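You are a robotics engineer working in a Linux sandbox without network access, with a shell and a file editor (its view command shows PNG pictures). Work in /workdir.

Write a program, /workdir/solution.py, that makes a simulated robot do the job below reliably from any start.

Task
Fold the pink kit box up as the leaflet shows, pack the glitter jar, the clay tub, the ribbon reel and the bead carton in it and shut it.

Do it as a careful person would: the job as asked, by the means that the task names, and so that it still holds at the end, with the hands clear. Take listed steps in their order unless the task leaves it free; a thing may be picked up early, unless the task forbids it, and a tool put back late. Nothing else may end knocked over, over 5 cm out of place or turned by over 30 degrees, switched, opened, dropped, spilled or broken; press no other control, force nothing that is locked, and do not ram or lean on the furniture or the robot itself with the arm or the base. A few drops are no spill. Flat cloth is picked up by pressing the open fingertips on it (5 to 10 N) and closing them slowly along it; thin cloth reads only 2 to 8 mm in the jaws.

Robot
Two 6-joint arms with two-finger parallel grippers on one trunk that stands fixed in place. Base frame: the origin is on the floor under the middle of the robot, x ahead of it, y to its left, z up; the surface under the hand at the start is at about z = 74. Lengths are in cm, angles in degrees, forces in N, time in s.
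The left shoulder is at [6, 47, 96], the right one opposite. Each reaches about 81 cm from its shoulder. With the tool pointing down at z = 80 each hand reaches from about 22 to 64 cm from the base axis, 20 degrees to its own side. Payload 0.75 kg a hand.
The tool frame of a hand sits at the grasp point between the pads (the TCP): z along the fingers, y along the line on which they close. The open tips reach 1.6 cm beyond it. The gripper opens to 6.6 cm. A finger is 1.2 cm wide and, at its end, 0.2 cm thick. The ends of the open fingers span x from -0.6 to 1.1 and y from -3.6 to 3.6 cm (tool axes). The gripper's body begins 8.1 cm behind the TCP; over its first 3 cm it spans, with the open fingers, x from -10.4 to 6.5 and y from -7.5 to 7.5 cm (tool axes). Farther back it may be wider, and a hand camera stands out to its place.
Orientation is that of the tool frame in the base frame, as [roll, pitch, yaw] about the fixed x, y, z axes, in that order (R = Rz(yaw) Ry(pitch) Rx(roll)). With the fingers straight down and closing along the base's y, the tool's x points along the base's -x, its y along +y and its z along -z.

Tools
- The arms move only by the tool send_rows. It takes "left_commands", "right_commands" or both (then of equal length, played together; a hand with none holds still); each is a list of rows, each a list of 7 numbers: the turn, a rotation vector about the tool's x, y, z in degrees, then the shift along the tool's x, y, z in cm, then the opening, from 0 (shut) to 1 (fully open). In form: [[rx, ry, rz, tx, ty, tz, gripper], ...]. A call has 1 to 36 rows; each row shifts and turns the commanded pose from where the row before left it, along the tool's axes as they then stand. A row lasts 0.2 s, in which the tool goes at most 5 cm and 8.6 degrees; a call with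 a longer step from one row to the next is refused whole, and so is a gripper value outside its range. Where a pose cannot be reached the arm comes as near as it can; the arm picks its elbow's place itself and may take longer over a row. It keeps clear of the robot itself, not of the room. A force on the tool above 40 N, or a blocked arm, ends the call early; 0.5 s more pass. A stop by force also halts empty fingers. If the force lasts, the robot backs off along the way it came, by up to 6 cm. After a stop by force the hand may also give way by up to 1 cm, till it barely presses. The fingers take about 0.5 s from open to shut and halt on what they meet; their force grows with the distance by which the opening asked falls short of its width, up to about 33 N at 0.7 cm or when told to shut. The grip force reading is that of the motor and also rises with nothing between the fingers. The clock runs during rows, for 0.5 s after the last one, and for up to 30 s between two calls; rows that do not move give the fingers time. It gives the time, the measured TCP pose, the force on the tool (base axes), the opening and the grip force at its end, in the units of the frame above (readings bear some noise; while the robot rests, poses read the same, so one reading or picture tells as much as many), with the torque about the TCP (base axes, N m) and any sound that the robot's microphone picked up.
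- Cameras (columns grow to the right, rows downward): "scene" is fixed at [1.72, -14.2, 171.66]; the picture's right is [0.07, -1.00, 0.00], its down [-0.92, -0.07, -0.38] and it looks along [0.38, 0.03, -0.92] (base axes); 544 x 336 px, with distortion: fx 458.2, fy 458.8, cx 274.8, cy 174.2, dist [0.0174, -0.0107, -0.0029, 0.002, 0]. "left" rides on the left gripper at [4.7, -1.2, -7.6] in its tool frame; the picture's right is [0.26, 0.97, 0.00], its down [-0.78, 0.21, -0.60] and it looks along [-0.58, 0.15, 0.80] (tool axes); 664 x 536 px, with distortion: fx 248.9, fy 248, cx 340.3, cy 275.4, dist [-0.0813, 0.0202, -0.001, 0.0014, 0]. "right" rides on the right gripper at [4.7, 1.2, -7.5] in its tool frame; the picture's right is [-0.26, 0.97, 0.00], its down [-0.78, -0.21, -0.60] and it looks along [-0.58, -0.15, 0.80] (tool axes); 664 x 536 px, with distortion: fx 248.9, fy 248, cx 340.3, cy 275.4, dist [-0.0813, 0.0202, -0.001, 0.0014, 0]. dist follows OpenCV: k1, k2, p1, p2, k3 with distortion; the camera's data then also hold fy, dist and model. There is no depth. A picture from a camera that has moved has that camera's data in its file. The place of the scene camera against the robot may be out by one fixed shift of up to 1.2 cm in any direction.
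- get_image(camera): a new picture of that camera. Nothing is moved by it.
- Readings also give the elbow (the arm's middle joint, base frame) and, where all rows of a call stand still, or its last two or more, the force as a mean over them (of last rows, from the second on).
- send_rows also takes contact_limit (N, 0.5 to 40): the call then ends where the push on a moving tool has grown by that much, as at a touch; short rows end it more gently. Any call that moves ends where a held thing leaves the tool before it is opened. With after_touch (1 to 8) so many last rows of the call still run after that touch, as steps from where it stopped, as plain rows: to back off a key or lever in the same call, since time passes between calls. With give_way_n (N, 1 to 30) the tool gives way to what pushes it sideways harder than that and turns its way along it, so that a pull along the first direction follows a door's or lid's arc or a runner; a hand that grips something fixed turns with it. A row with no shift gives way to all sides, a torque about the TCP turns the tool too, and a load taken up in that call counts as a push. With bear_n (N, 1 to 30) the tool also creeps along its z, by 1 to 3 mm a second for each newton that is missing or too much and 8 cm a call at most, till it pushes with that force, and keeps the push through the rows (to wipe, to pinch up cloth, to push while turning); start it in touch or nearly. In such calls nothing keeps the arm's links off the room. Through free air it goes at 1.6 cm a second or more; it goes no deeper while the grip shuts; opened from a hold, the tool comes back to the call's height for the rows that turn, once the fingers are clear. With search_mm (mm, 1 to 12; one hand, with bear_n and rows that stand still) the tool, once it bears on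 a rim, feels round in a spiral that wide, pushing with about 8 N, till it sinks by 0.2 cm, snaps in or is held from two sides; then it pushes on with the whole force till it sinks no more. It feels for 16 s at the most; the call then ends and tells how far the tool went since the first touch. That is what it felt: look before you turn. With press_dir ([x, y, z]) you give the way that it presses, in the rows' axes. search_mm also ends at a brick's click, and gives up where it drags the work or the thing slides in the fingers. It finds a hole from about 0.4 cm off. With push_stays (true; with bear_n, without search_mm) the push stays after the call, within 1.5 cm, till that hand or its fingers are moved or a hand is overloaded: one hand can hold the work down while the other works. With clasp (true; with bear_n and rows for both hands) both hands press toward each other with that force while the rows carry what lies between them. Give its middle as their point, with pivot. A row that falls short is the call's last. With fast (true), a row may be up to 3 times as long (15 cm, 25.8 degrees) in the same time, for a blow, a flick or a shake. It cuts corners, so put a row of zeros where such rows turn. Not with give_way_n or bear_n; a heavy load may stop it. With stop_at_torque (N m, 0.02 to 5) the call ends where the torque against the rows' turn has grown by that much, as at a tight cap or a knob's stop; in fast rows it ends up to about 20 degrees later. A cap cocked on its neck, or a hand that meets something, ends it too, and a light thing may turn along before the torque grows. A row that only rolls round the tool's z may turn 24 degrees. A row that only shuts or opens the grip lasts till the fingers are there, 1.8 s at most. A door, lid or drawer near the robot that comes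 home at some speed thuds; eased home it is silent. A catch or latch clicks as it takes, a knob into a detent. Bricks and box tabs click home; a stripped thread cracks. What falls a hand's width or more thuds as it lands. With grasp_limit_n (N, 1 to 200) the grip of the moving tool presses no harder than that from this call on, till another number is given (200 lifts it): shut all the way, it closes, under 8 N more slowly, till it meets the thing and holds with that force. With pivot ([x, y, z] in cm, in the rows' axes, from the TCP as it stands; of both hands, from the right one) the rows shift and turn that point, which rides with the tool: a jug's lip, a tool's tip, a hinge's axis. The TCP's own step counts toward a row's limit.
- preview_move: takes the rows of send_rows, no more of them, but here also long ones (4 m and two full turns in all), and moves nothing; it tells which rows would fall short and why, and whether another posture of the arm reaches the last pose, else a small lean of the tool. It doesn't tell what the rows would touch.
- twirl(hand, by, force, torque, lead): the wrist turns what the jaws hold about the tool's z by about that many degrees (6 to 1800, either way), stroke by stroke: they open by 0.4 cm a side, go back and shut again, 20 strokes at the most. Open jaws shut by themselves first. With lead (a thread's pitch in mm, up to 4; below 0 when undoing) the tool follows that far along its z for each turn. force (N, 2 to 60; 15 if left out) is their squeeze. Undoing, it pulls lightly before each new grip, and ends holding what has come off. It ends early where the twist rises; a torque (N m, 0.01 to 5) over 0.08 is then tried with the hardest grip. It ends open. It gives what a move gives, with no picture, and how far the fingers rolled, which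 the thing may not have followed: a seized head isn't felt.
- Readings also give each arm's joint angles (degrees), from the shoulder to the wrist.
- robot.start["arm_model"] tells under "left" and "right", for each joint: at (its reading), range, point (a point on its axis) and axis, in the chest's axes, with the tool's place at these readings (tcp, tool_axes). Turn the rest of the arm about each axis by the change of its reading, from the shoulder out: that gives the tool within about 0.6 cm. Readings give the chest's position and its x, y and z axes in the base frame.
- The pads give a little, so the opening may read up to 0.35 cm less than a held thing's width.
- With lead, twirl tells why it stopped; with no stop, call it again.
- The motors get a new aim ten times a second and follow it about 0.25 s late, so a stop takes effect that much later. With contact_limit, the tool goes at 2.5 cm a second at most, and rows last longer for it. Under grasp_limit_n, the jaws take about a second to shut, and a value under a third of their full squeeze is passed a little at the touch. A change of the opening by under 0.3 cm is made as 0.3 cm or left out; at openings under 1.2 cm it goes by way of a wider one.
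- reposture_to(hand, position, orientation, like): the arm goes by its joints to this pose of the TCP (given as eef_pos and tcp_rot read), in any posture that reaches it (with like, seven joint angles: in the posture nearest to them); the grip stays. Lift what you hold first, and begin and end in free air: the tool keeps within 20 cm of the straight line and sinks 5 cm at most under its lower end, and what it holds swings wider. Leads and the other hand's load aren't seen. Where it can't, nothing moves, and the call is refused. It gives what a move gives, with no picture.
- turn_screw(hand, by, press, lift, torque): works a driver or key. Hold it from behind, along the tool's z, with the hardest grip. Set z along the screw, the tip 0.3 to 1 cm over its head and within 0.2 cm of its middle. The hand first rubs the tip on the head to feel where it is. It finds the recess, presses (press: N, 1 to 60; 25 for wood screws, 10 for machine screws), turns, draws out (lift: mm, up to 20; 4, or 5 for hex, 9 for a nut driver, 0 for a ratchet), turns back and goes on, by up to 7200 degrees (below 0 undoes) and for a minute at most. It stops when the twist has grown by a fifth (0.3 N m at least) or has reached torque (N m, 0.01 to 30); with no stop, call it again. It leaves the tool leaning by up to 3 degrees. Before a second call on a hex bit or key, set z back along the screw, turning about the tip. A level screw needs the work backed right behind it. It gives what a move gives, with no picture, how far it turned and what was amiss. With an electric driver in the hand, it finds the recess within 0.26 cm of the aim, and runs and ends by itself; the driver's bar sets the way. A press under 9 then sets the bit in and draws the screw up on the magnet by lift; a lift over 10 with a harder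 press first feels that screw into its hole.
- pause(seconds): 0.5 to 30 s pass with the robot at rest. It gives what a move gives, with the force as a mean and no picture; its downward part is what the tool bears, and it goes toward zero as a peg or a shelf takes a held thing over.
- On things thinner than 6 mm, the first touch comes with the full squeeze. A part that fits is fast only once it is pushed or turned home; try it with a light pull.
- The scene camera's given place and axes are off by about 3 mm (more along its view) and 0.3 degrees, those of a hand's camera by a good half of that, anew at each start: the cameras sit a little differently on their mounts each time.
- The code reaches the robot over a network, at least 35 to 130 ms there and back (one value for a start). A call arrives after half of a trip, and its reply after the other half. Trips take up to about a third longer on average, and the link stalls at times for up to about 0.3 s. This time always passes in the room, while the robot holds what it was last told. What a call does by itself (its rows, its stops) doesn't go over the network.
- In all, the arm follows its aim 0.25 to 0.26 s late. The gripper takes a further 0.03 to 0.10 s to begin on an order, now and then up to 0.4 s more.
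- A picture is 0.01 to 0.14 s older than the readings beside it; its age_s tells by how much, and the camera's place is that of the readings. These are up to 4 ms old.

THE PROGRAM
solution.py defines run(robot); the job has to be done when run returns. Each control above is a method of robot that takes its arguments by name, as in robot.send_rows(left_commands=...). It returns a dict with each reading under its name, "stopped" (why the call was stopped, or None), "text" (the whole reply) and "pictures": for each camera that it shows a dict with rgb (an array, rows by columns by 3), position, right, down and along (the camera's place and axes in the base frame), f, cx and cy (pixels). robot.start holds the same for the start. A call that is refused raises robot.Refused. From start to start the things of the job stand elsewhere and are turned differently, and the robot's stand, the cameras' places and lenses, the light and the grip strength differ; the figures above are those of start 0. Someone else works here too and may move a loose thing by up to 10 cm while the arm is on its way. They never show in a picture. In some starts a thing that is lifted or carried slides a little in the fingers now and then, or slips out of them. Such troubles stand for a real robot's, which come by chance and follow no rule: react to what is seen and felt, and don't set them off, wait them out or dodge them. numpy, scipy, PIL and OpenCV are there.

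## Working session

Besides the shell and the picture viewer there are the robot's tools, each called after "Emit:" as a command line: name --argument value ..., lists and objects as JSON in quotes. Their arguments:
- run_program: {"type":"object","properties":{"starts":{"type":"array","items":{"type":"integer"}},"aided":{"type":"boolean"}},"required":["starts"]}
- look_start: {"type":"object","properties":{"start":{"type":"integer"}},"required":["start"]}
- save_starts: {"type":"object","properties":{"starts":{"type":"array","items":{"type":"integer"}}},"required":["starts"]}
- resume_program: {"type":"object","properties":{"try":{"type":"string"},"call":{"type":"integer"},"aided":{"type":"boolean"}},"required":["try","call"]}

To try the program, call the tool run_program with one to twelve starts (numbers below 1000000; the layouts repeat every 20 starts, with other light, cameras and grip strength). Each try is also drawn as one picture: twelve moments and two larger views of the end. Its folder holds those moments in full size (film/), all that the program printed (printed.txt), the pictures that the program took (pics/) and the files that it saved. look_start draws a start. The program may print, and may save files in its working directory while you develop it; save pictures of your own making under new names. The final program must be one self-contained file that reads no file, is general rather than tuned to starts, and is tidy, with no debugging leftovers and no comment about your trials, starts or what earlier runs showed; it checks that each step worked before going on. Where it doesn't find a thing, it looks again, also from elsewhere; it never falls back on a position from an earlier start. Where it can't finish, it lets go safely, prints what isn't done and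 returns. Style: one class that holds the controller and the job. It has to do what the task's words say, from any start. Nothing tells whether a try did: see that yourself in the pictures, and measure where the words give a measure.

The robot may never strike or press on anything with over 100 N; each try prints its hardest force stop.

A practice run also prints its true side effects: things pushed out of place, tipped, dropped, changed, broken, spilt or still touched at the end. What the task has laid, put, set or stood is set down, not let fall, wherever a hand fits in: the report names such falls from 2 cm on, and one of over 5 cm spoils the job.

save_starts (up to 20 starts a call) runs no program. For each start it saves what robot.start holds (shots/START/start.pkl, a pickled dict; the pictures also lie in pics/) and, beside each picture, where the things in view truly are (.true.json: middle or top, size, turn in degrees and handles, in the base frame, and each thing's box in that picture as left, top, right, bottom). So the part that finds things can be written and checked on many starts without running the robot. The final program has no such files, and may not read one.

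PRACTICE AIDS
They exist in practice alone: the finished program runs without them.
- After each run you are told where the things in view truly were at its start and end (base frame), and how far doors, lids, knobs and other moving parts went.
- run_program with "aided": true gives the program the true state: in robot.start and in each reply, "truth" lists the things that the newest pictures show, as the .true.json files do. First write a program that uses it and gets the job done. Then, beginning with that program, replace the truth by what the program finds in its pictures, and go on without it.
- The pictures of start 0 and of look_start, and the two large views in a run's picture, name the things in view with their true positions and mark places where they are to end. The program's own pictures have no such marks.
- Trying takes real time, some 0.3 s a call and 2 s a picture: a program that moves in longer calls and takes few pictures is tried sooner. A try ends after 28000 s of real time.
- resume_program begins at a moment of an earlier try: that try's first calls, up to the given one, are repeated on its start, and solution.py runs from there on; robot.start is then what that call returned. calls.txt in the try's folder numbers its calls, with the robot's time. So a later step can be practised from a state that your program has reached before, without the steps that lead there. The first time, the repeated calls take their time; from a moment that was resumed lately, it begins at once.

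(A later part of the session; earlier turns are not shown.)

```bash
cd /workdir; cat new/d_steps.py
```

```text
    # ---------------------------------------------------------------- putting the box where the hands can work on it

    def clearance(self, points=None):
        """How far the box, or some points of it, are from all that they must not touch."""
        points = self.card(edges=True) if points is None else points
        apart = np.maximum(points[:, None] - self.obstacles, (-np.inf, -np.inf, 0))
        return min(np.linalg.norm(apart, axis=2).min() - 1.0, ((points - self.leaflet[0]) @ self.leaflet[1]).min() - 2.5,
                   np.maximum(points[:, 0] - STAND[0] - 1, TABLE + 2 - points[:, 2]).min())

    def place_for(self, plan, usual):
        """The place nearest to a usual one at which a plan has slack; None if the box is best left where it is."""
        here, best, tried, weights = self.where(), (-0.9, None), [], vec(1, 1, 0.2)
        grid = np.array(list(product(np.arange(np.ceil(self.nearest), 48), np.arange(-29, 0, 1.5), range(-42, 43, 6))))
        places = [None, *grid[np.argsort(np.linalg.norm((grid - usual) * weights, axis=1))]]
        for spread, least, enough, most in ((1, 1, 0.9, 45), (0.35, 0, 0.3, 160)):
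            for place in places:
                spot = here if place is None else place
                if best[0] > enough or len(tried) >= most:
                    break
                if any(np.linalg.norm((spot - other) * weights) < spread * reach for other, reach in tried):
                    continue
                self.put(spot)
                self.slack = min(AMPLE, self.clearance() + 1)
                if place is None or self.slack >= least:
                    try:
                        plan()
                    except Unfinished:
                        self.slack = min(self.slack, -1)
                    best = max(best, (self.slack + (0.45 if place is None else -len(tried) / 400), place), key=lambda entry: entry[0])
                    tried.append((spot, np.clip(2.5 - 2 * self.slack, 1.6, 3.5)))
        self.put(here)
        return best[1]

    def arrange(self, plan, usual):
        """Move the box till a plan fits, and give that plan."""
        for _ in range(3):
            place = self.place_for(plan, usual)
            if place is None or np.linalg.norm((place - self.where()) * (1, 1, 0.2)) < 0.8:
                break
            self.slide_box(place)
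            self.survey()
        return plan()

    def along_route(self, place, pose):
        """The poses that go with the box on its way to a place, round the board if that is in the way."""
        here = self.where()

        def route(detour, measure):
            results = []
            for s in np.linspace(0, 1, 7):
                self.put(here + s * (place - here) - (0, detour * np.sin(np.pi * s), 0))
                results.append(measure())
            self.put(here)
            return results

        return route(max((0, 2, 4), key=lambda detour: min(0, *route(detour, self.clearance)[1:-1]) - 0.01 * detour), pose)

    def front_hold(self, along, lean, flip):
        """The left hand's pose round the double front wall."""
        _, y, z = self.axes.T
        rot = turn(-y * lean) @ tool_axes(-z, y * flip)
        return self.spot("base", along, 7.32, 1.7) - rot[:, 2] * TIP, rot, 0.0

    def side_hold(self, along, lean, flip, sign=1):
        """The right hand's pose round a raised side."""
        panel = "side+" if sign > 0 else "side-"
        x, _, z = self.frame(panel)[0].T
        rot = tool_axes(turn(z * lean * sign) @ x * -sign, z * flip)
        return self.spot(panel, 10.76 * sign, along) - rot[:, 2] * TIP, rot, 0.0

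    def take_hold(self, hand, stop, press=0):
        """Come down over a wall and clamp it."""
        pos, rot, _ = stop
        self.approach(hand, [(pos + 5 * UP, rot, 3.2), (pos, rot, 3.2)])
        self.clamp(hand, 25, *((0.6, 1.3) if hand == "left" else (0.08, 0.6)))
        if press:
            self.move(hand, push=-press * UP)

    def leave_hold(self, hand):
        if self.push[hand].any():
            self.move(hand, self.pose(hand)[0] + 0.1 * UP)
        self.move(hand, opening=max(3.0, self.grip[hand]))
        self.shift(hand, 5 * UP)

    def slide_box(self, place):
        """Slide the box by one of its walls or, while it has none, with two finger ends pressed on its base."""
        def fingers(flip, y):
            return self.spot("base", 0, y, HALF + TIP), tool_axes(-UP, self.axes[:, 0] * flip), 6.0, -12 * UP

        if self.hemmed():
            hand, pose, options = "left", self.front_hold, HOLDS
        elif self.angle["side+"] > 55:
            signs = (1, -1) if self.angle["side-"] > 55 else (1,)
            hand, pose, options = "right", self.side_hold, product((0, -2.6), (0, -15, -30), (1, -1), signs)
        else:
            hand, pose, options = "right", fingers, product((1, -1), (-3, -1))
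        path = self.best_path(hand, lambda o: self.along_route(place, lambda: pose(*o)), options)
        self.park(HANDS[hand == "left"])
        if pose is fingers:
            pos, rot, opening, _ = path[0]
            self.approach(hand, [(pos + 4 * UP, rot, opening), (pos + 0.6 * UP, rot, opening), path[0]])
        else:
            self.take_hold(hand, path[0])
        self.play({hand: path[1:]}, step=1, swing=3)
        inside = {name: self.in_box(name) for name in GOODS if self.packed(name)}
        self.put(place)
        self.goods.update({name: (self.spot("base", *spot, HALF), self.goods[name][1]) for name, spot in inside.items()})
        self.leave_hold(hand)

    def plan_pin(self, hand, tips, force, others, leans=(20, 30, 40), things=None):
        """Stops that end with a hand's shut fingers pressing on one of some points, out of the other hand's way."""
        def make(option):
            lean, tip, swivel, roll = option
            away = turn(UP * swivel * (1 if hand == "left" else -1)) @ unit((self.model[hand]["point"][1] - tips[tip]) * (1, 1, 0))
            rot = tool_axes(-UP * cs(lean)[0] - away * cs(lean)[1], away) @ turn(UP * roll)
            pos = tips[tip] - rot[:, 2] * TIP + UP * (0.6 * abs(rot[2, 0]) + 0.2 * abs(rot[2, 1]))
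            return [(pos + 5 * UP, rot, 0.0), (pos + 0.6 * UP, rot, 0.0), (pos, rot, 0.0, -force * UP)]

        return self.best_path(hand, make, product(leans, range(len(tips)), (0, -30, -60), range(0, 360, 45)), others, things)

    def unpin(self, hand):
        self.shift(hand, -6 * self.aim[hand][1][:, 2] + 3 * UP)

    def repeat(self, task, done, act, loose, tries, guesses=()):
        """Do a step and look at what came of it, till it is done."""
        trouble = "it did not take"
        for attempt in range(tries):
            if done():
                return
            try:
                act(attempt)
            except Unfinished as reason:
                trouble = reason
                for hand in HANDS:
                    self.let_go(hand)
            self.survey(loose, guesses)
        if not done():
            raise Unfinished(f"could not {task}: {trouble}")

    # ---------------------------------------------------------------- the sides

    def astride(self, panel, along, flip):
        """Poses across a crease, by the end of the inner finger: outward and up from the crease, leaning inward."""
        point, out, up = self.crease(panel, along)

        def at(x, z, lean, width, opening=None, press=0):
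            rot = turn(np.cross(out, up) * lean) @ tool_axes(-up, out * flip)
            pos = point + out * x + up * z + rot @ vec(0, flip * width / 2, -TIP)
            return pos, rot, width if opening is None else opening, -up * press

        return at

    def prise(self, panel, attempt):
        """Get a first side off the table: one finger sinks into the slit beside its back ear, so the hand can roll it up."""
        hand, along, tilt = "right", (-8.8, -9.6)[attempt // 3 % 2], (0, 0.8, -0.8, 0, 1.6, -1.6)[attempt % 6]

        def plan():
            return self.choose(hand, lambda f: [self.astride(panel, along, f)(*s) for s in ((-0.65, 3, -7, 5.9), (0.3, 0, 44, 4))], (1, -1))

        flip = self.arrange(plan, (35, -14, 0))
        at, (point, out, _) = self.astride(panel, along, flip), self.crease(panel, along)

        def outer(x, z, lean, width, opening=None, press=0, inward=0):
            pos, rot, opening, push = at(*vec(x, z) - width * cs(lean + tilt), lean + tilt, width, opening, press)
            return pos, rot, opening, push - out * inward

        def edge():
            pos, rot = self.pose(hand)
            return (pos + rot @ vec(0, flip * self.width(hand) / 2, TIP) - point) @ out

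        self.approach(hand, [outer(4.95, 3, -3, 5.6)[:3], outer(4.95, 0.4, -3, 5.6)[:3]])
        self.move(hand, *outer(4.95, -HALF, -2.6, 5.6, press=8))
        self.move(hand, *outer(edge(), -HALF, -3, 4.9, 4.3, press=8), grasp_limit_n=5)
        self.move(hand, *outer(edge(), -HALF, -7, self.width(hand), press=5, inward=1.5))
        self.move(hand, *outer(edge(), -HALF, -7, 4.08, press=5, inward=1.5), grasp_limit_n=22)
        self.move(hand, *outer(edge(), -HALF, 0.7, 4.08, press=12, inward=2), swing=3)
        self.move(hand, *outer(edge(), -HALF, 0.7, 3.9, 3.1, press=12))
        if self.width(hand) < 3.6:
            raise Unfinished("the finger did not find the slit")
        slit = edge() - 4.0

        def rolled(angle, opening=3.1, press=10, lift=0):
            return at(slit + 0.3 * cs(angle)[1], lift - HALF + 0.3 * cs(angle)[1], angle, 4.0, opening, press)

        self.play({hand: [rolled(angle) for angle in (11, 22, 33, 44)]}, swing=3)
        self.wait(5)
        self.move(hand, *rolled(20, press=2))
        self.play({hand: [rolled(20, 5.0, 0, 0.2), rolled(20, 5.0, 0, 1), rolled(8, 5.0, 0, 4)]})
        self.angle[panel] = 18.0

    def stroke(self, panel, top):
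        """Bend a raised side farther: one finger holds the base down while the other draws the side's edge over."""
        hand, length, first = "right", CREASES[panel][3], self.angle[panel]

        def edge(angle):
            return length * cs(angle) + HALF * cs(angle - 90)

        inner, hook = vec(-min(6.05 - edge(first)[0], 4.7), HALF), edge(first)[1] + HALF
        bends, lean, unhooked = [], -3.0, None
        for angle in np.linspace(first, top, int((top - first) / 6) + 1):
            reach = edge(angle) - inner
            if unhooked is None and angle - lean > 58:
                unhooked = angle, lean
            if unhooked is None:
                lean = np.degrees(np.arctan2(reach[1], reach[0]) - np.arcsin(min(1, hook / np.linalg.norm(reach))))
            else:
                lean = np.interp(angle, [unhooked[0], max(unhooked[0] + 1, 115)], [unhooked[1], 32])
            if lean > 38 or angle > 112 and inner[0] > -3 or angle > 140 and inner[0] > -4:
                break
            if angle - 90 < lean - 4.5:
                width = reach @ cs(lean) - 0.08 * reach @ cs(lean + 90)
            else:
                width = (HALF - inner @ cs(angle - 90)) / (cs(lean) @ cs(angle - 90))
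            bends.append((*inner, lean, width, width - np.interp(angle, [20, 60], [0.5, 0.15]), 16))
            last = angle
        above = inner[0], 5.5, -3, SPAN

        def plan():
            return self.choose(hand, lambda f: [self.astride(panel, 0, f)(*s) for s in [above, (*inner, -3, SPAN)] + bends[::3] + bends[-1:]], (1, -1))

        flip = self.arrange(plan, (35, -14, 0) if panel == "side+" else (39, -14, -10))
        at = self.astride(panel, 0, flip)
        self.approach(hand, [at(*above)[:3], at(inner[0], 0.7, -3, SPAN)[:3], at(*inner, -3, SPAN, press=16)])
        path = [at(*bend) for bend in bends]
        self.move(hand, *path[0], step=0.1, grasp_limit_n=12)
        self.play({hand: path[1:]})
        self.wait(6)
        back = [(pos, rot, opening + 0.3, 0.6 * push) for pos, rot, opening, push in path[::-1][:int(0.6 * len(path)):2]]
        self.play({hand: back + [at(*inner, 10, 6.5, press=3), at(inner[0], 1, 8, 6.5), at(inner[0], 5.5, 3, 6.5)]})
        self.angle[panel] = 0.63 * (last - 14)

    def hoist(self, panel, tips, top, usual):
        """Start a flat panel's crease: the left hand pins the panel, and the right turns the box up by its far side."""
        def raised(points, angle):
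            pivot, out, up = self.crease(panel)
            spin = turn(np.cross(up, out) * angle)
            return (points - pivot + HALF * UP) @ spin.T + pivot - HALF * UP, spin

        def make(option):
            pos, rot, _ = self.side_hold(-4 if self.angle["back ear+"] < 45 else -2.6, *option)
            return [(point, spin @ rot, 0.0) for point, spin in (raised(pos, angle) for angle in np.linspace(0, top, 7))]

        def plan():
            path = self.best_path("right", make, product((-15, -30), (1, -1)))
            rest = [other for other in PANELS if not self.hangs_on(other, panel)]
            self.slack = min(self.slack, *(self.clearance(raised(self.card(rest, edges=True), angle)[0]) + 1 for angle in (15, top)))
            card, _ = raised(self.card(rest), top)
            things = np.vstack([self.obstacles, card[card[:, 2] > TABLE + 2.5]])
            return path, self.plan_pin("left", [self.spot(panel, *tip, HALF) for tip in tips], 13, path[::3], things=things)

        path, pin = self.arrange(plan, usual)
        self.park("right")
        self.approach("left", pin)
        self.take_hold("right", path[0])
        self.play({"right": path[1:]}, swing=5)
        self.wait(5)
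        self.play({"right": path[-2:2:-1]}, swing=5)
        self.unpin("left")
        self.play({"right": path[2::-1]}, swing=5)
        self.leave_hold("right")
        self.angle[panel] = 23.0

    def raise_side(self, panel):
        """Bend a side till it stays upright: leaning out, it would lift its ears into the way of the front wall."""
        top = 148.0

        def act(attempt):
            nonlocal top
            if self.angle[panel] > 9:
                self.stroke(panel, top)
                top = min(top + 4 * (self.angle[panel] > 82), 160)
            elif panel == "side-":
                self.hoist(panel, [(-9.9, 4.5)], 45, (39.5, -14, -10))
            else:
                self.prise(panel, attempt)

        self.repeat("raise a side", lambda: self.angle[panel] > 84, act, {panel: (0, 96), "wing" + panel[-1]: (0, 24)}, 20)
        self.survey({ear + panel[-1]: (-24, 12) for ear in ("front ear", "back ear")})

    # ---------------------------------------------------------------- the ears and the front wall

    def bend(self, make, options, usual, force, seconds, back):
        """While the left hand steadies the box, clamp a panel, bend it, keep it bent, ease it back and leave it."""
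        def plan():
            if self.hemmed():
                hold = self.best_path("left", lambda o: [self.front_hold(*o)], HOLDS)
                return hold, self.choose("right", make, options, hold)
            path = make(option := self.choose("right", make, options))
            tips = sorted((self.spot("inner", x, 16.2, HALF) for x in (-6.5, 0, 6.5)), key=lambda tip: -np.linalg.norm(tip - path[0][0]))
< truncated lines 291-458 >
...rame(panel, angles)
        grip = tool_axes(turn(rot[:, 2] * slant) @ rot[:, 1], rot[:, 2] * flip)
        return self.spot(panel, x, y, 0, angles) - grip[:, 2] * (TIP + out), grip, opening

    def raise_back(self):
        """Tip the box forward till its lid is off the table, take the lid by its flap and bend the back wall upright.

        The back ears are checked first: one that stands out would jam the wall.
        """
        sag = 0

        def tipped(angle, pose):
            place, edge = self.where(), self.spot("base", 0, 7.8, -HALF)
            self.axes = self.axes @ turn([-angle, 0, 0])
            self.origin = edge + self.axes @ vec(0, -7.8, HALF)
            result = pose()
            self.put(place)
            return result

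        def flap(flip, wall, opening, out=0):
            lid = self.angle["lid"] if opening else np.interp(wall, [0, 30], [self.angle["lid"], 12])
            return self.lid_grip("flap", 0, -27.3, flip, opening, dict(back=wall, lid=lid), out=out)

        def make(flip):
            first = self.angle["back"] - sag
            return [tipped(18, lambda: flap(flip, first, 5.0, out)) for out in (4.7, 0)] + [
                tipped(18 - 3 * k, lambda: flap(flip, first + (30 - first) * k / 6, 0.0)) for k in range(1, 7)] + [
                flap(flip, wall, 0.0) for wall in range(40, 91, 10)]

        def plan():
            holds = self.best_path("left", lambda o: [tipped(angle, lambda: self.front_hold(*o)) for angle in range(0, 19, 3)], HOLDS)
            self.slack = min(self.slack, self.clearance(self.card(angles=dict(back=20), edges=True)) + 1)
            return holds, self.choose("right", make, (1, -1), holds[:1])

        def act(attempt):
            nonlocal sag
            sag = (2, 7, 2, 12)[attempt % 4]
            self.survey(dict.fromkeys(("back ear+", "back ear-"), (48, 102)))
            self.fold_ear("back ear+")
            self.fold_ear("back ear-")
            holds, flip = self.arrange(plan, (35, -8, 0))
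            path = make(flip)
            self.park("right")
            self.take_hold("left", holds[0])
            self.travel("right", path[0][0] + 2 * UP, *path[0][1:])
            self.play({"left": holds[1:]}, step=1, swing=3)
            self.play({"right": path[:2]}, free=True)
            self.clamp("right", 30, 0.08, 0.6)
            for hold, stop in zip(holds[-2::-1], path[2:8]):
                self.play({"left": [hold], "right": [stop]}, step=3, swing=8)
            self.move("left", push=-12 * UP)
            self.play({"right": path[8:]}, swing=6)
            self.wait(10)
            self.play({"right": path[-2:8:-1]})
            self.angle.update(back=42.0, lid=self.angle["lid"] / 3)
            self.play({"right": [flap(flip, 46, 4.0), flap(flip, 46, 4.0, 5)]})
            self.leave_hold("left")

        self.repeat("raise the back wall", lambda: self.angle["back"] > 30, act, {"back": (0, 60), "lid": (0, 54)}, 6)

    def fold_wing(self, panel):
        sign = 1 if panel[-1] == "+" else -1

        def at(flip, angle, opening, out=0):
            return self.lid_grip(panel, sign * 10.8, -23.2, flip, opening, {panel: angle}, sign * 33, out)

        def make(flip):
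            first = self.angle[panel]
            return [at(flip, first, 5.0, 4), at(flip, first, 5.0)] + [at(flip, angle, 0.0) for angle in np.linspace(first, 157, 9)[1:]]

        def back(flip):
            return [at(flip, *stop) for stop in ((130, 0.0), (110, 0.0), (90, 0.0), (90, 1.6), (90, 1.6, 5))]

        def act(_):
            self.bend(make, (1, -1), (35, -6, -26 * sign), 30, 6, back)
            self.angle[panel] = 87.0

        self.repeat("fold a wing in", lambda: self.angle[panel] > 80, act, {panel: (0, 102), "back": (18, 60), "flap": (-18, 9)}, 5)

    def fold_flap(self):
        """The flap is left well short of square, so that it presses on the front wall and keeps the lid shut."""
        def at(flip, angle, wall, lid, opening, out=0):
            return self.lid_grip("flap", 0, -27.8, flip, opening, dict(flap=angle, back=wall, lid=lid), out=out)

        def states():
            first = vec(self.angle["flap"], self.angle["back"], self.angle["lid"])
            return first, vec(105, 22, min(first[2], 25)), vec(60, min(first[1], 38), min(first[2], 40))

        def make(flip):
            first, bent, _ = states()
            return [at(flip, *first, 5.0, 4.7), at(flip, *first, 5.0)] + [
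                at(flip, *first + (bent - first) * np.minimum(s * vec(1, 1.3, 1.3), 1), 0.0) for s in np.linspace(0, 1, 9)[1:]]

        def back(flip):
            _, bent, last = states()
            return [at(flip, *bent + s * (last - bent), 0.0) for s in (0.35, 0.7, 1)] + [at(flip, *last, 2.5), at(flip, *last, 2.5, 4.7)]

        def act(_):
            self.bend(make, (1, -1), (35, -6, 0), 30, 5, back)
            self.angle.update(zip(("flap", "back", "lid"), states()[2]))

        self.repeat("fold the flap", lambda: self.angle["flap"] > 46, act, {"flap": (-18, 90), "back": (18, 60), "lid": (-6, 60)}, 4)

    # ---------------------------------------------------------------- packing

    def in_box(self, name):
        """Where one of the goods stands, in the box's axes."""
        return ((self.goods[name][0] - self.origin) @ self.axes)[:2]

    def packed(self, name):
        """Whether one of the goods is in the box, out of the way of the wings and the flap."""
        (x, y), radius = self.in_box(name), GOODS[name][0] / 2
        return abs(x) + radius < 7.9 and -8 < y - radius and y + radius < 5.6

    def slot_for(self, name):
        """The free spot in the box that is nearest to the one meant for this thing."""
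        radius = GOODS[name][0] / 2
        spots = np.array(list(product(np.arange(-3.4, 3.5, 0.2), np.arange(radius - 6.4, 5.0 - radius, 0.2))))
        merit = -np.linalg.norm(spots - SLOTS[name], axis=1)
        for other in GOODS:
            if other != name and abs(self.in_box(other)).max() < 8:
                apart = np.linalg.norm((spots - self.in_box(other)) * (0.8, 1), axis=1) - radius - GOODS[other][0] / 2
                merit += 20 * np.minimum(apart - 0.6, 0)
        return self.spot("base", *spots[merit.argmax()], HALF)

    def plan_carry(self, name):
        """Stops of the left hand: over a thing, round it, over it again, over its slot and down in it."""
        (foot, yaw), slot, (length, width, *_) = self.goods[name], self.slot_for(name), GOODS[name]
        x, _, z = self.axes.T
        swivels = (0, 30, -30, 60, -60, 90) if length == width else sorted((yaw - self.where()[2] + k) % 360 - 180 for k in (90, 270, 0, 180))

        def make(option):
            lean, swivel, flip = option
            down = turn(-x * lean) @ tool_axes(-z, x * flip)
            up = turn(UP * swivel) @ down
            pick, place = (point + UP * (0.5 + 1.1 * cs(lean)[1] + TIP * cs(lean)[0]) for point in (foot, slot))
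            high = TABLE + 5.6 - foot[2]
            return [(pick + 5 * UP, up, SPAN), (pick, up, SPAN), (pick + high * UP, up, width),
                    (place + (high + foot[2] - slot[2]) * UP, down, width), (place, down, width + 1)]

        card, others = self.card(edges=True), [other for other in GOODS if other != name and not self.packed(other)]
        things = np.vstack([self.things_around(others), card[card[:, 2] > TABLE + 5.5]])
        things = things[things[:, 2] > BOARD + 0.1]
        return self.best_path("left", make, product((0, 10, 20, 30, 40), [s for s in swivels if abs(s) < 136], (1, -1)), things=things)

    def carry(self, name):
        """Take one of the goods, where a last look shows it, and set it down in the box."""
        length, width, _, _, _, force = GOODS[name]
        self.park("right")
        for _ in range(3):
            self.travel("left", *self.plan_carry(name)[0])
            before, found = self.goods[name], self.spot_good(self.snap("left"), name)
            if found:
                self.goods[name] = found
            else:
                self.find_goods()
            if np.linalg.norm(self.goods[name][0] - before[0]) < 0.6:
                break
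        path = self.plan_carry(name)
        self.travel("left", *path[0])
        self.move("left", *path[1], step=0.5, contact_limit=12)
        self.clamp("left", force, width - 0.6, length + 0.5)
        try:
            self.move("left", path[2][0], step=1)
            self.move("left", *path[3][:2], step=2.5)
            self.move("left", path[4][0] + 0.8 * UP, step=0.5, contact_limit=12)
        except Slipped:
            raise
        except Unfinished:
            pass
        self.set_down(path[4][0][2])

    def set_down(self, height):
        """Lower what the left hand holds till it stands, and leave it there."""
        with suppress(Unfinished):
            self.move("left", vec(*self.aim["left"][0][:2], height - 0.15), step=0.3, contact_limit=10)
        self.move("left", self.pose("left")[0] + 0.15 * UP, opening=min(SPAN, self.width("left") + 1.0))
        self.shift("left", -6 * self.aim["left"][1][:, 2])

    def pack(self):
        trouble = "they do not stay in it"
        for attempt in range(12):
            self.find_goods()
            waiting = [name for name in GOODS if not self.packed(name)]
            if not waiting:
                return
            try:
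                self.arrange(lambda: self.plan_carry(waiting[0]), (32, -5, 6))
                self.carry(waiting[0])
            except Unfinished as reason:
                trouble = reason
                self.let_go("left")
            self.survey()
        raise Unfinished(f"could not pack the goods: {trouble}")

    # ---------------------------------------------------------------- shutting

    def shut(self):
        return self.angle["back"] > 78 and self.angle["back"] + self.angle["lid"] > 173

    def push_path(self, flip):
        """The right hand's way as it pushes the lid over from behind: up to it, the wall up, the lid over, and backing the box.

        A lid that is creased already is pushed at its crease, or it would dip its wings into the back ears.
        """
        x, y, z = self.axes.T
        wall, lid = self.angle["back"], min(self.angle["lid"], 57)

        def at(wall, lid, along, tilt, width=0.0, force=0, off=0.0):
            tip, across = self.spot("lid", 2, -12.14 - along, -0.25 - off, dict(back=wall, lid=lid)), turn(-x * tilt) @ z
            rot = tool_axes(np.cross(across, x), across * flip)
            return tip - across * width / 2 - rot[:, 2] * TIP, rot, width, -force * UP

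        def raising(angle, off=0.0):
            along = max(np.interp(lid, [16, 28], [10, 0.3]), np.interp(angle, [20, 52], [8, 0.3]))
            return at(angle, lid, along, np.interp(angle + lid, [45, 90, 110], [12, 20, 32]), off=off)

        pos, rot, width, _ = raising(wall, 2)
        folding = [at(90, angle, *(np.interp(angle, [20, 57], ends) for ends in ([10, 5.1], [32, 65], [0, 6.5])), 3)
                   for angle in np.linspace(lid, 57, 5)[1:] if lid < 45]
        return [(pos - 5 * y, rot, width), (pos, rot, width), *map(raising, np.linspace(wall, 90, 5)), *folding, at(90, 57, 5.1, 46.4, 6.1, 3)]

    def tuck_path(self, tilt, along, flip):
        """The left hand's way as it pinches the lid's front corner to bend the flap, lowers it into the box and presses the lid home."""
        x, y, z = self.axes.T
        first = self.angle["flap"]

        def at(middle, way, width, force=0):
            rot = tool_axes(way * cs(tilt)[0] + x * cs(tilt)[1], np.cross(x, way) * flip)
            return middle - way * 0.6 * cs(tilt)[1] - rot[:, 2] * TIP, rot, width, -force * UP

        def corner(lid, flap, past=0.0, reach=2.2, back=0.0, extra=0.0):
            angles = dict(back=90, lid=lid)
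            _, inward, down = self.frame("lid", angles)[0].T
            (cosine, sine), point = cs(flap / 2), self.spot("lid", along, -26.4, 0, angles)
            way = down * cosine + inward * sine
            middle = point + way * (reach * sine - back) + inward * past
            return at(middle, turn(-x * 2.5 * back) @ way, 2 * (reach * cosine + HALF * sine) + extra)

        def press(height, lean, width, force=0):
            return at(self.spot("base", along, 4.0, height) + turn(-x * lean) @ y * width / 2, turn(-x * lean) @ -z, width, force)

        return [corner(57, first, 0, 2.4, 4.5, 1), corner(59, first, 0, 2.4, 0, 0.3)] + [corner(*stop) for stop in (
            (61, first + 10, 0.6), (63, max(85, first + 12), 1.0), (65, 100, 1.2), (67, 110, 1.2), (72, 110, 1.2), (76, 110, 1.2),
            (80, 108, 1.0))] + [press(6.7, 15, 5), press(4.6, 0, 5.5, 8)]

    def shut_lid(self):
        """The right hand pushes the lid over while the left steadies the box; then the left tucks the flap in."""
        def steady(flip):
            x, y, z = self.axes.T
            rot = turn(-x * 40) @ tool_axes(-z, x * flip)
            pos = self.spot("base", 0, 7.6, 4.65) - turn(-x * 40) @ y * 0.6 - rot[:, 2] * TIP
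            return [(pos + 4 * z, rot, 0.0), (pos + 0.5 * z, rot, 0.0), (pos, rot, 0.0, -14 * z)]

        def plan():
            push = self.best_path("right", self.push_path, (1, -1))
            pin = self.best_path("left", steady, (1, -1), push[-1:])
            return push, pin, self.best_path("left", lambda o: self.tuck_path(*o), product((0, 12, 24), (-2, -4), (1, -1)), push[-1:])

        def act(_):
            self.fold_flap()
            push, pin, tuck = self.arrange(plan, (34, -7, 6))
            y = self.axes[:, 1]
            self.park("right")
            self.approach("left", pin)
            self.approach("right", push[:2])
            self.play({"right": push[2:7]})
            self.play({"right": push[7:]}, step=1)
            self.angle.update(back=90.0, lid=57.0)
            self.shift("left", 0.8 * UP + y)
            self.shift("left", 3 * UP + 4 * y)
            self.travel("left", *tuck[0][:3])
            self.move("left", grasp_limit_n=25)
            self.work_through("left", tuck[1:3], step=0.7)
            self.move("right", push=2 * y - 3 * UP)
            self.work_through("left", tuck[3:-2], step=0.7)
            if self.pose("left")[0][2] > tuck[-3][0][2] + 1.0:
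                raise Unfinished("the flap came down on the front wall")
            self.move("right", push=-3 * UP)
            self.work_through("left", tuck[-2:], step=0.7)
            self.wait(8)
            self.shift("left", 6 * UP + 3 * y)
            self.shift("right", 2 * UP - y)
            self.shift("right", 6 * UP)
            self.angle.update(back=88.0, lid=93.0, flap=85.0)

        self.repeat("shut the lid", self.shut, act, {"back": (30, 96), "lid": (0, 102), "flap": (0, 99)}, 5,
                    [dict(back=52, lid=55, flap=62), dict(back=45, lid=10, flap=60), dict(back=52, lid=57, flap=10)])
```

```bash
cd /workdir; cat new/e_run.py; cat new/z_dev.py; cat mk lg seg st.py
```

```text
    # ---------------------------------------------------------------- the whole job

    def steps(self):
        """The steps in the leaflet's order: what each is called, and how it is done."""
        return [("find the box and the goods", self.calibrate),
                *((f"raise the {panel}", partial(self.raise_side, panel)) for panel in ("side+", "side-")),
                *((f"fold the {panel}", partial(self.fold_ear, panel)) for panel in ("back ear-", "back ear+", "front ear+", "front ear-")),
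                ("roll and lock the front wall", self.raise_front), ("raise the back wall and the lid", self.raise_back),
                *((f"fold the {panel}", partial(self.fold_wing, panel)) for panel in ("wing+", "wing-")),
                ("fold the flap", self.fold_flap), ("pack the goods", self.pack), ("shut the lid", self.shut_lid)]

    def work(self):
        steps = self.steps()
        try:
            while steps:
                steps[0][1]()
                del steps[0]
            print("The box is folded, packed and shut.")
        except (Unfinished, self.robot.Refused) as reason:
            print(f"Stopped: {reason}. Not done: " + "; ".join(name for name, _ in steps))
            for hand in HANDS:
                with suppress(self.robot.Refused):
                    self.let_go(hand)
        for hand in HANDS:
            with suppress(Unfinished, self.robot.Refused):
                self.park(hand)


def run(robot):
    Job(robot).work()


import pickle, os, copy, glob, time, traceback
np.set_printoptions(precision=2,suppress=True,linewidth=200)
LOG=open('log.txt','w',buffering=1)
def say(*a): print(*a,file=LOG)
NAMES={'left side':'side+','right side':'side-','left front ear':'front ear+','right front ear':'front ear-','left back ear':'back ear+','right back ear':'back ear-','front wall':'front','wall top':'top','inner wall':'inner','back wall':'back','lid':'lid','left lid wing':'wing+','right lid wing':'wing-','lid flap':'flap'}
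SHORT={'side+':'S+','side-':'S-','front ear+':'F+','front ear-':'F-','back ear+':'B+','back ear-':'B-','front':'FW','top':'WT','inner':'IW','back':'BW','lid':'LID','wing+':'W+','wing-':'W-','flap':'FL'}
STIFF=[]; LAGS=[]; TRIES={}
class Proxy:
    def __init__(s,robot): s.r=robot; s.start=robot.start; s.Refused=robot.Refused; s.n=0; s.T={}; s.fresh=set(); s.job=None; s.shown={}; s.see(robot.start)
    def see(s,r):
        if 'truth' not in r: return
        s.fresh=set()
        for t in r['truth']:
            n=t['name'].replace('pink kit box ',''); n=NAMES.get(n,n); s.T[n]=t; s.fresh.add(n)
    def box(s):
        b=s.T.get('pink kit box'); return vec(*b['centre'][:2],(b['yaw']+360)%360-180) if b else np.zeros(3)
    def changes(s):
        now={SHORT[n]:round(t['now']) for n,t in s.T.items() if 'now' in t}; now['box']=tuple(np.round(s.box(),1).tolist()); now['tilt']=s.T.get('pink kit box',{}).get('tilt',0)
        for n in GOODS:
            if n in s.T: now[n.split()[1]]=tuple(s.T[n]['centre'])+(s.T[n]['tilt'],)
        out=[f'{k}={v}'.replace(' ','') for k,v in now.items() if v!=s.shown.get(k,0 if k in SHORT.values() or k=='tilt' else None)]; s.shown=now; return ' '.join(out)
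    def send_rows(s,**k):
        r=s.r.send_rows(**k); s.n+=1; s.see(r); s.last=[h for h in HANDS if h+'_commands' in k]; return r
    def reposture_to(s,**k):
        r=s.r.reposture_to(**k); s.n+=1; s.see(r); return r
    def pause(s,**k):
        r=s.r.pause(**k); s.n+=1; s.see(r); say(f'#{s.n} pause',s.changes()); return r
    def get_image(s,**k):
        r=s.r.get_image(**k); s.n+=1; s.see(r); return r
class Dev(Job):
    def __init__(s,robot):
        s.states={}; s.looks=[]; super().__init__(robot)
    fine=()
    def play(s,paths,**k):
        f=sys._getframe(1)
        while f.f_code.co_name in('move','shift','play','work_through','learn'): f=f.f_back
        m=max(len(p) for p in paths.values())
        if f.f_code.co_name in s.fine and m>1:
            for i in range(m): s.play({h:p[i:i+1] for h,p in paths.items() if i<len(p)},**k)
            return
        n=s.robot.n
        try: super().play(paths,**k)
        except Unfinished as e: say('!!',e); raise
        finally:
          L=s.reading; f=sys._getframe(1)
          while f.f_code.co_name in('move','shift','play','work_through','learn'): f=f.f_back
          extra=[l for l in L['text'].split('\n') if 'heard' in l]
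          for h in [h for h in HANDS if h in paths or s.push[h].any() and f.f_code.co_name in s.fine] if s.robot.n>n else []:
            p,R=s.pose(h); a=s.aim[h]
            if not L['stopped']: J=s.forward(h,s.motor[h],True)[2]; STIFF.append((h,s.inverse(h,*s.command[h],s.motor[h])[0]-s.motor[h],np.degrees(J[:3]).T@L[h+'_contact_force']/100+J[3:].T@L[h+'_ft_torque'],s.push[h],s.motor[h],s.robot.n))
            say(f'#{s.robot.n} {f.f_code.co_name}',h[0],np.round(p,1),'e',p-a[0],np.round(turn_of(R@a[1].T),1),'F',np.round(L[h+'_contact_force']).astype(int),'w',L[h+'_width'],L[h+'_finger_force'],*extra,'|',s.robot.changes())
    def anchor(s,h):
        b={x:s.read_pose(x) for x in HANDS}; n=s.robot.n; t=s.reading['clock']; super().anchor(h)
        d={x:np.r_[s.read_pose(x)[0]-b[x][0],turn_of(s.read_pose(x)[1]@b[x][1].T)] for x in HANDS}
        if s.robot.n==n: say(f'#{n} ANCHOR refused',h)
        elif max(abs(d[x][:3]).max() for x in HANDS)>.25 or s.reading['stopped']: say(f'#{s.robot.n} ANCHOR',h[0],*[f'{x[0]}{d[x]}' for x in HANDS if abs(d[x][:3]).max()>.1],'%.1fs'%(s.reading['clock']-t),s.reading['stopped'])
    def learn(s,h,sent,moved):
        lag=s.lag[h]; LAGS.append((h,s.robot.n,s.motor[h].copy(),sent-s.motor[h],s.lean[h].copy(),moved,(s.causes(h,s.motor[h],s.lean[h])*lag).sum(1))); super().learn(h,sent,moved)
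    def snap(s,c):
        r=s.robot.get_image(camera=c); p=r['pictures'][c]; s.pics.append((s.robot.n,c,{k:v for k,v in p.items() if k!='rgb'},{k:v for k,v in s.reading.items() if k not in('pictures','truth')})); return s.view_of(c,p)
    pics=[]
    def state(s): return copy.deepcopy({k:v for k,v in s.__dict__.items() if k not in('robot','reading','states','looks','fine')})
    def fit(s,*a,**k):
        r=super().fit(*a,**k); s.match=max(s.match,(len(r[1]),r[0]),key=lambda e:e[0]*e[1]) if k.get('reaches')==(7,5,3,3) else s.match; return r
    match=(0,0)
    def look(s,loose,guesses):
        st=s.state(); s.pics=[]; s.match=(0,0); t=time.process_time(); ok=super().look(loose,guesses); P=s.robot; s.looks.append((P.n,st,(loose,guesses),s.pics,copy.deepcopy(P.T),set(P.fresh))); s.pics=[]
        tr=lambda n:(f"/{P.T[n]['now']:.0f}"+'?'*(n not in P.fresh)) if n in P.T else ''
        say(f'#{P.n} LOOK','' if ok is not None else 'BAD','%d %.2f'%s.match,np.round(s.where(),1),'err',np.round(s.where()-P.box(),1),*[f'{SHORT[n]}={a:.0f}{tr(n)}' for n,a in s.angle.items() if n in(loose or {}) or n in P.T and abs(a-P.T[n]['now'])>4],*([f'n={ok}'] if ok is not None and ok<12 else []),'t=%.0f'%s.reading['clock'],'cpu %.0f'%(time.process_time()-t))
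        return ok
    def survey(s,*a,**k):
        super().survey(*a,**k); s.keep()
    def keep(s): s.states[s.robot.n]=s.state(),{k:v for k,v in s.robot.__dict__.items() if k in('n','T','shown')},mark(s.reading)
    def place_for(s,plan,usual):
        t=time.process_time(); p=super().place_for(plan,usual)
        t=time.process_time()-t
        if p is not None or t>5 or s.slack<.5:
            here=s.where(); s.put(here if p is None else p); s.why=[]
            try: plan()
            except Unfinished: pass
            say('PLACE',plan.__qualname__.split('.')[1],p,'clear %.1f'%s.clearance(),*s.why,'%.0fs'%t); s.put(here); s.why=None
        return p
    why=None
    def choose(s,h,make,options,others=(),things=None):
        if s.why is None: return super().choose(h,make,options,others,things)
        try: o=super().choose(h,make,options,others,things)
        except Unfinished: s.why.append(h[0]+':none'); raise
        st=make(o); H=[hull(*x[:3]) for x in st]; P=np.vstack(H)
        T=dict(ease=s.ease(h,st,s.posture(h,*st[0][:2]))/3,stand=np.maximum(P[:,0]-STAND[0],P[:,2]-STAND[1]).min()-1.2,leaf=((P-s.leaflet[0])@s.leaflet[1]).min(),goods=min(gap(s.obstacles if things is None else things,*x[:3]) for x in st)-.3,all=s.room(st,others,things)+.01)
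        k=min(T,key=T.get); s.why.append(f'{h[0]}:{o} {k} {T[k]:.1f}'.replace(', ',',')); return o
    def repeat(s,task,done,act,loose,tries,guesses=()):
        return super().repeat(task,done,act,loose,min(tries,TRIES.get(task,99)),guesses)
    def let_go(s,h):
        if h=='left': say('TROUBLE',repr(sys.exc_info()[1]))
        super().let_go(h)
    def adjust(s,v):
        m=super().adjust(v); say('CAL',len(v),np.round(m,1)); return m
    def calibrate(s):
        super().calibrate(); P=s.robot
        say('CAL',s.offset,'leaflet',s.leaflet[0],'board',s.board.mean(0),P.T.get('kit goods board',{}).get('centre'),*[np.round(f[:2]-P.T[n]['centre'][:2],1) for n,(f,y) in s.goods.items() if n in P.T])
import sys
def relag(c,f):
    if hasattr(c,'doubt'): return
    c.doubt={}; f=f.replace('states','lags'); keep=dict(c.motor),dict(c.lean)
    for h in HANDS: c.lag[h],c.doubt[h]=LAG.copy(),np.tile(np.diag([0.4,0.15,0.6])**2,(6,1,1))
    for h,n,q,m,lean,moved,_ in pickle.load(open(f,'rb')) if os.path.exists(f) else []: c.motor[h],c.lean[h]=q,lean; Job.learn(c,h,q+m,moved)
    c.motor,c.lean=keep
def mark(r): return np.r_[r['clock']/10,r['left_eef_pos'],r['right_eef_pos']]
def exp(c):
    for n,f in c.steps()[1:]: f()
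    for h in HANDS: c.park(h)
def run(robot):
    P=Proxy(robot)
    FROM=robot.start['clock']>1
    if FROM:
        m=mark(robot.start); A=[(np.abs(x[2]-m).sum(),f,n,x) for f in sorted(glob.glob('/workdir/runs/*/states.pkl'))[-40:] for n,x in pickle.load(open(f,'rb')).items() if len(x)>2]
        d,f,n,(st,ps,_)=min(A,key=lambda a:a[0]); say('FROM',f.split('/')[-2],n,round(d,2))
        c=Dev.__new__(Dev); c.__dict__.update(st); P.__dict__.update(ps); c.clicks=0; c.robot=P; c.states={}; c.looks=[]; c.reading=robot.start
        relag(c,f)
        if 'left_width' in robot.start: c.take(robot.start)
    else: c=Dev(P)
    try:
        if not FROM: c.calibrate()
        exp(c); say('DONE')
    except Unfinished as e: say('UNFINISHED',e)
    except Exception: say('CRASH',traceback.format_exc())
    finally: pickle.dump(c.states,open('states.pkl','wb')); pickle.dump(c.looks,open('looks.pkl','wb')); pickle.dump(STIFF,open('stiff.pkl','wb')); pickle.dump(LAGS,open('lags.pkl','wb'))
#!/bin/bash
cd /workdir; cat new/[a-e]_*.py new/z_dev.py > solution.py; [ -n "$1" ] && cat $1 >> solution.py; python3 -m py_compile solution.py
#!/bin/bash
# lg RUN [pattern]: short summary
cd /workdir/runs; for r in $1; do for d in $r*; do echo "== $d"; if [ -n "$2" ]; then grep -E "$2" $d/log.txt | cut -c1-${W:-170}; else python3 /workdir/brief.py $d/log.txt; fi; done; done
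#!/bin/bash
# seg RUN from to: log lines
awk -F'[# ]' -v a=$2 -v b=$3 '/^#/{n=$2} n>=a && n<=b' /workdir/runs/$1/log.txt | grep -v -E ' (travel|approach|clamp|leave_hold) . .*\| $' | sed -E 's/ +/ /g; s/\[ /[/g; s/ (reel|tub|carton|jar)=[^ ]*/'"${G:+&}"'/g' | cut -c1-${W:-175}
# offline: load a saved state into a Dev with a kinematic robot
import pickle,sys,os,copy,time,numpy as np
from scipy.spatial.transform import Rotation as Rot
import glob
src=''.join(open(f).read() for f in sorted(glob.glob('/workdir/new/[a-ez]_*.py')))
os.makedirs('/tmp/dry/s',exist_ok=True); os.chdir('/tmp/dry/s'); open('/tmp/joined2.py','w').write(src); exec(compile(src,'/tmp/joined2.py','exec'))
def say(*a):
    if VERB or not str(a[0]).startswith('#'): print(*a)
VERB=False
class R:
    Refused=Exception
    def __init__(s,J):
        s.J=J; s.r=dict(stopped=None,text='',clock=0); s.q=dict(J.motor); s.start=s.r
        for h in HANDS: s.put(h,*J.forward(h,J.motor[h]),J.grip[h]); s.r[h+'_contact_force']=np.zeros(3); s.r[h+'_ft_torque']=np.zeros(3); s.r[h+'_finger_force']=0
    def put(s,h,p,M,w):
        s.q[h]=s.J.inverse(h,p,M,s.q[h])[0]; s.r[h+'_eef_pos']=p; s.r[h+'_tcp_rot']=Rot.from_matrix(M).as_euler('xyz',degrees=True); s.r[h+'_width']=w; s.r[h+'_joint angles']=np.insert(s.q[h],2,0)
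    def send_rows(s,**k):
        s.r=dict(s.r)
        for h in HANDS:
            if h+'_commands' not in k: continue
            p=np.array(s.r[h+'_eef_pos'],float); M=from_rpy(s.r[h+'_tcp_rot']); n=len(k[h+'_commands'])
            for row in k[h+'_commands']:
                p=p+M@np.array(row[3:6]); M=M@turn(row[:3]); s.put(h,p,M,row[6]*6.6)
        s.r['clock']+=n*.2+.5
        return s.r
    def reposture_to(s,**k): return s.r
    def pause(s,seconds): return s.r
Dev.look=lambda s,*a,**k:99
Dev.clamp=lambda s,h,*a:s.move(h,opening=0)
def state(run,n):
    S=pickle.load(open(f'/workdir/runs/{run}/states.pkl','rb'))[n][0]
    c=Dev.__new__(Dev); c.__dict__.update(S); c.clicks=0; c.states={}; c.looks=[]; r=R(c); c.robot=Proxy(r); c.reading=r.r
    relag(c,f'/workdir/runs/{run}/states.pkl')
    for h in HANDS: c.lag[h]=c.lag[h]*0; c.halt(h)
    return c
```

```bash
cd /workdir; sed -n 280,460p new/d_steps.py
```

```text
    # ---------------------------------------------------------------- the ears and the front wall

    def bend(self, make, options, usual, force, seconds, back):
        """While the left hand steadies the box, clamp a panel, bend it, keep it bent, ease it back and leave it."""
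        def plan():
            if self.hemmed():
                hold = self.best_path("left", lambda o: [self.front_hold(*o)], HOLDS)
                return hold, self.choose("right", make, options, hold)
            path = make(option := self.choose("right", make, options))
            tips = sorted((self.spot("inner", x, 16.2, HALF) for x in (-6.5, 0, 6.5)), key=lambda tip: -np.linalg.norm(tip - path[0][0]))
            return self.plan_pin("left", tips, 10, path[1::2], (10, 20, 30, 40)), option

        steady, option = self.arrange(plan, usual)
        path = make(option)
        self.park("right")
        if self.hemmed():
            self.take_hold("left", steady[0], 12)
        else:
            self.approach("left", steady)
        self.approach("right", [stop for stop in path if stop[2]])
        self.clamp("right", force, 0.08, 0.6)
        self.play({"right": [stop for stop in path if not stop[2]]}, swing=8)
        self.wait(seconds)
        for _, stops in groupby(back(option), key=lambda stop: stop[2]):
            self.play({"right": list(stops)}, swing=8)
        (self.leave_hold if self.hemmed() else self.unpin)("left")

    def fold_ear(self, panel):
        """Take an ear by its faces and roll it in, far enough that it springs back to square."""
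        side, sign = "side" + panel[-1], 1 if panel[-1] == "+" else -1
        y = 11.65 if "front" in panel else -11.25

        def at(flip, angle, opening, lift=0, lead=0):
            rot, _ = self.frame(panel, {panel: max(angle, lead), side: 88})
            grip = tool_axes(-sign * rot[:, 0], rot[:, 2] * flip)
            return self.spot(panel, sign * (11.4 + lift), y, 0, {panel: angle, side: min(self.angle[side], 88)}) - grip[:, 2] * TIP, grip, opening

        def make(option):
            (flip, lead), first = option, self.angle[panel]
            opening = 2.8 + lead / 25
            return [at(flip, first, opening, 4, lead), at(flip, first, opening, 0, lead), at(flip, max(first, lead), opening)] + [
                at(flip, angle, 0.0) for angle in np.linspace(max(first, lead), 148, 10)[1:]]

        def back(option):
            return [at(option[0], *stop) for stop in ((134, 0.0), (120, 0.0), (105, 0.0), (90, 0.0), (90, 2.0), (90, 2.0, 4))]

        def act(_):
            flips, usual = ((1,), (35, -14, -15)) if panel == "front ear-" else ((1, -1), (36, -15, -6))
            self.bend(make, list(product(flips, (0, 15, 30))), usual, 15, 7, back)
            self.angle[panel] = 88.0

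        self.repeat("fold an ear in", lambda: self.angle[panel] > 84, act, {panel: (-24, 102)}, 5)

    def hemmed(self):
        """Whether the front wall stands, which it only does with the inner wall down behind the ears."""
        return self.angle["front"] > 80

    def roll_path(self, tilt, flip):
        """The left hand's way as its inner finger sweeps the front wall up, and the inner wall over the ears and down.

        An inner wall that is already bent over is held down instead, while the outer finger brings the front wall up.
        """
        x, y, z = self.axes.T
        first, bent = self.angle["front"], self.angle["top"] + self.angle["inner"]

        def at(tip, lean, width, push=(0, 0)):
            rot = turn(-x * lean) @ turn(-y * tilt) @ tool_axes(-z, y * flip)
            pos = self.origin + y * tip[0] + z * (tip[1] + 0.6 * cs(tilt)[1]) + rot @ vec(0, flip * width / 2, -TIP)
            return pos, rot, width, y * push[0] + z * push[1]

        def behind(wall, out=0.2, up=0.0, force=2):
            edge = (self.spot("inner", 0, 17.25, -HALF, {"front": wall}) - self.origin) @ self.axes
            return at((edge[1] + out, max(0.8, edge[2] - 2) + up), 25, 1.5, force * cs(wall + 90))

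        def on(wall, bend, lean, width=None, push=(0, 0)):
            corner, depth = vec(7.65, 0) + 4.51 * cs(wall), np.interp(bend, [90, 150], [2.9, 3.6])
            tip = corner + 0.69 * cs(90 + min(bend, np.interp(bend, [90, 170], [65, 90]))) + depth * cs(bend + 90) + HALF * cs(bend)
            width = width or (corner[0] + HALF - tip[0]) / cs(lean)[0] + np.interp(bend, [105, 150], [0.4, 0])
            return at(tip + (0.2 * (bend < 90), 0), lean, width, push)

        def down(bend, lean=0):
            return on(np.interp(bend, [135, 150], [85, 88]), bend, lean, None, (np.interp(bend, [120, 150], [4, 0]), -5 * cs(bend)[1]))

        def squeezed(width, lean, opening, press=0):
            pos, rot, _, push = at((7.8 - width, 0.9 + width * cs(lean)[1]), lean, width, (0, -press))
            return pos, rot, opening, push

        if first + bent < 115:
            sweep = [behind(first, 1.5, 6, 0), behind(first, 1.5, 0, 0)] + [behind(wall) for wall in np.linspace(first, 90, 7)]
            over = [on(92, bend, 25 - bend / 3, 1.5 + bend / 30, -5 * cs(bend)) for bend in range(15, 76, 15)] + [on(86, 68, 0, 4)]
            over += [down(90), down(105), down(120)]
        else:
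            touch = ((self.spot("inner", 0, 15.2, -HALF) - self.origin) @ self.axes)[1:]
            sweep = [at(touch + (0.8, up), 20, 6.0) for up in (5, 1.2)]
            over = [at((6.0, 4.9), 20, 6.0), on(88, 105, 20), down(120, 10)]
        over += [down(135), down(150)]
        return sweep, over, [squeezed(2.4, 0, 2.4, 4), squeezed(1.5, 8, 0.9), squeezed(0.9, 0, 0.0)]

    def start_roll(self, parts, usual):
        """Pin the base with the right hand and sweep the front wall upright, with room for so many parts of the roll."""
        def plan():
            option = self.choose("left", lambda o: sum(self.roll_path(*o)[:parts], []), list(product((0, 10, 20, 30), (1, -1))))
            path, tips = self.roll_path(*option), [self.spot("base", 0, y, HALF) for y in (-2, -4, -6)]
            return path, self.plan_pin("right", tips, 10, sum(path[:parts], [])[:-15:-2], things=self.standing())

        path, pin = self.arrange(plan, usual)
        self.park("left")
        self.approach("right", pin)
        self.approach("left", [stop[:3] for stop in path[0][:2]])
        self.angle["front"], self.clicks = 50.0, 0
        self.play({"left": path[0][1:]}, step=1, swing=4)
        return path

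    def sweep_front(self):
        """Crease the front wall so far that it stays above the goods, and the box can come nearer to the left hand."""
        sweep = self.start_roll(1, (33, -15, 0))[0]
        self.wait(4)
        self.play({"left": [stop[:3] for stop in sweep[-2:2:-1]]})
        self.shift("left", 6 * UP + self.axes[:, 1])
        self.unpin("right")

    def roll_front(self):
        """Roll the front wall over the ears, squeeze it and press its tabs home.

        The hand rocks as it squeezes, which lifts the tabs over the base on the way to their slots.
        """
        _, over, squeeze = self.start_roll(3, (33, -9, 0))
        self.work_through("left", over, step=1, swing=4)
        for lower in (0, 0.3, 0.6, 0.9):
            self.work_through("left", [(pos - lower * UP, *rest) for pos, *rest in squeeze], step=0.2, swing=2, grasp_limit_n=25)
            if self.width("left") < 1.2:
                break
        self.press_tabs(squeeze[-1][0] + 0.8 * UP)
        self.unpin("right")

    def press_tabs(self, grip):
        """Hold the double wall lightly and push down, so that the inner wall slides till its tabs click."""
        for force in (16, 20, 24):
            self.work_through("left", [(None, None, 1.3), (grip, None, 1.3)], step=0.3)
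            self.clamp("left", 12, 0.6, 1.3)
            self.move("left", vec(*grip[:2], self.pose("left")[0][2] - 0.4), push=-force * UP, step=0.1)
            self.wait(2)
            self.move("left", self.pose("left")[0] + 0.1 * UP)
            if self.clicks:
                break
        self.leave_hold("left")

    def standing(self):
        """Points on the board, the goods and those parts of the box that stand up."""
        card = np.vstack([self.card(), self.card(edges=True)])
        return np.vstack([self.obstacles, card[card[:, 2] > TABLE + 2.5]])

    def raise_front(self):
        def crease(_):
            if self.angle["front"] > 14:
                self.sweep_front()
            else:
                self.hoist("front", [(0, 9.3), (-4, 9.3)], 50, (33, -15, 0))

        def lock(_):
            if not self.hemmed():
                return self.roll_front()
            self.angle.update(LOCKED)
            hold = self.arrange(lambda: self.best_path("left", lambda o: [self.front_hold(*o)], HOLDS)[0], (33, -10, 0))
            self.park("right")
            self.take_hold("left", hold)
            self.press_tabs(hold[0])

        self.repeat("raise the front wall", lambda: self.angle["front"] > 38, crease, {"front": (0, 66)}, 7)
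        self.repeat("lock the front wall", lambda: self.hemmed() and self.clicks, lock, {"front": (0, 96), "top": (0, 96), "inner": (0, 102)}, 6,
                    [LOCKED, dict(front=52, top=54, inner=35), dict(front=52, top=45, inner=0)])
        self.angle.update(LOCKED)

    # ---------------------------------------------------------------- the lid, its wings and its flap

    def lid_grip(self, panel, x, y, flip, opening, angles, slant=0, out=0):
        """The right hand's pose on the faces of a part of the lid, from the lid's far end."""
        rot, _ = self.frame(panel, angles)
        grip = tool_axes(turn(rot[:, 2] * slant) @ rot[:, 1], rot[:, 2] * flip)
        return self.spot(panel, x, y, 0, angles) - grip[:, 2] * (TIP + out), grip, opening
```

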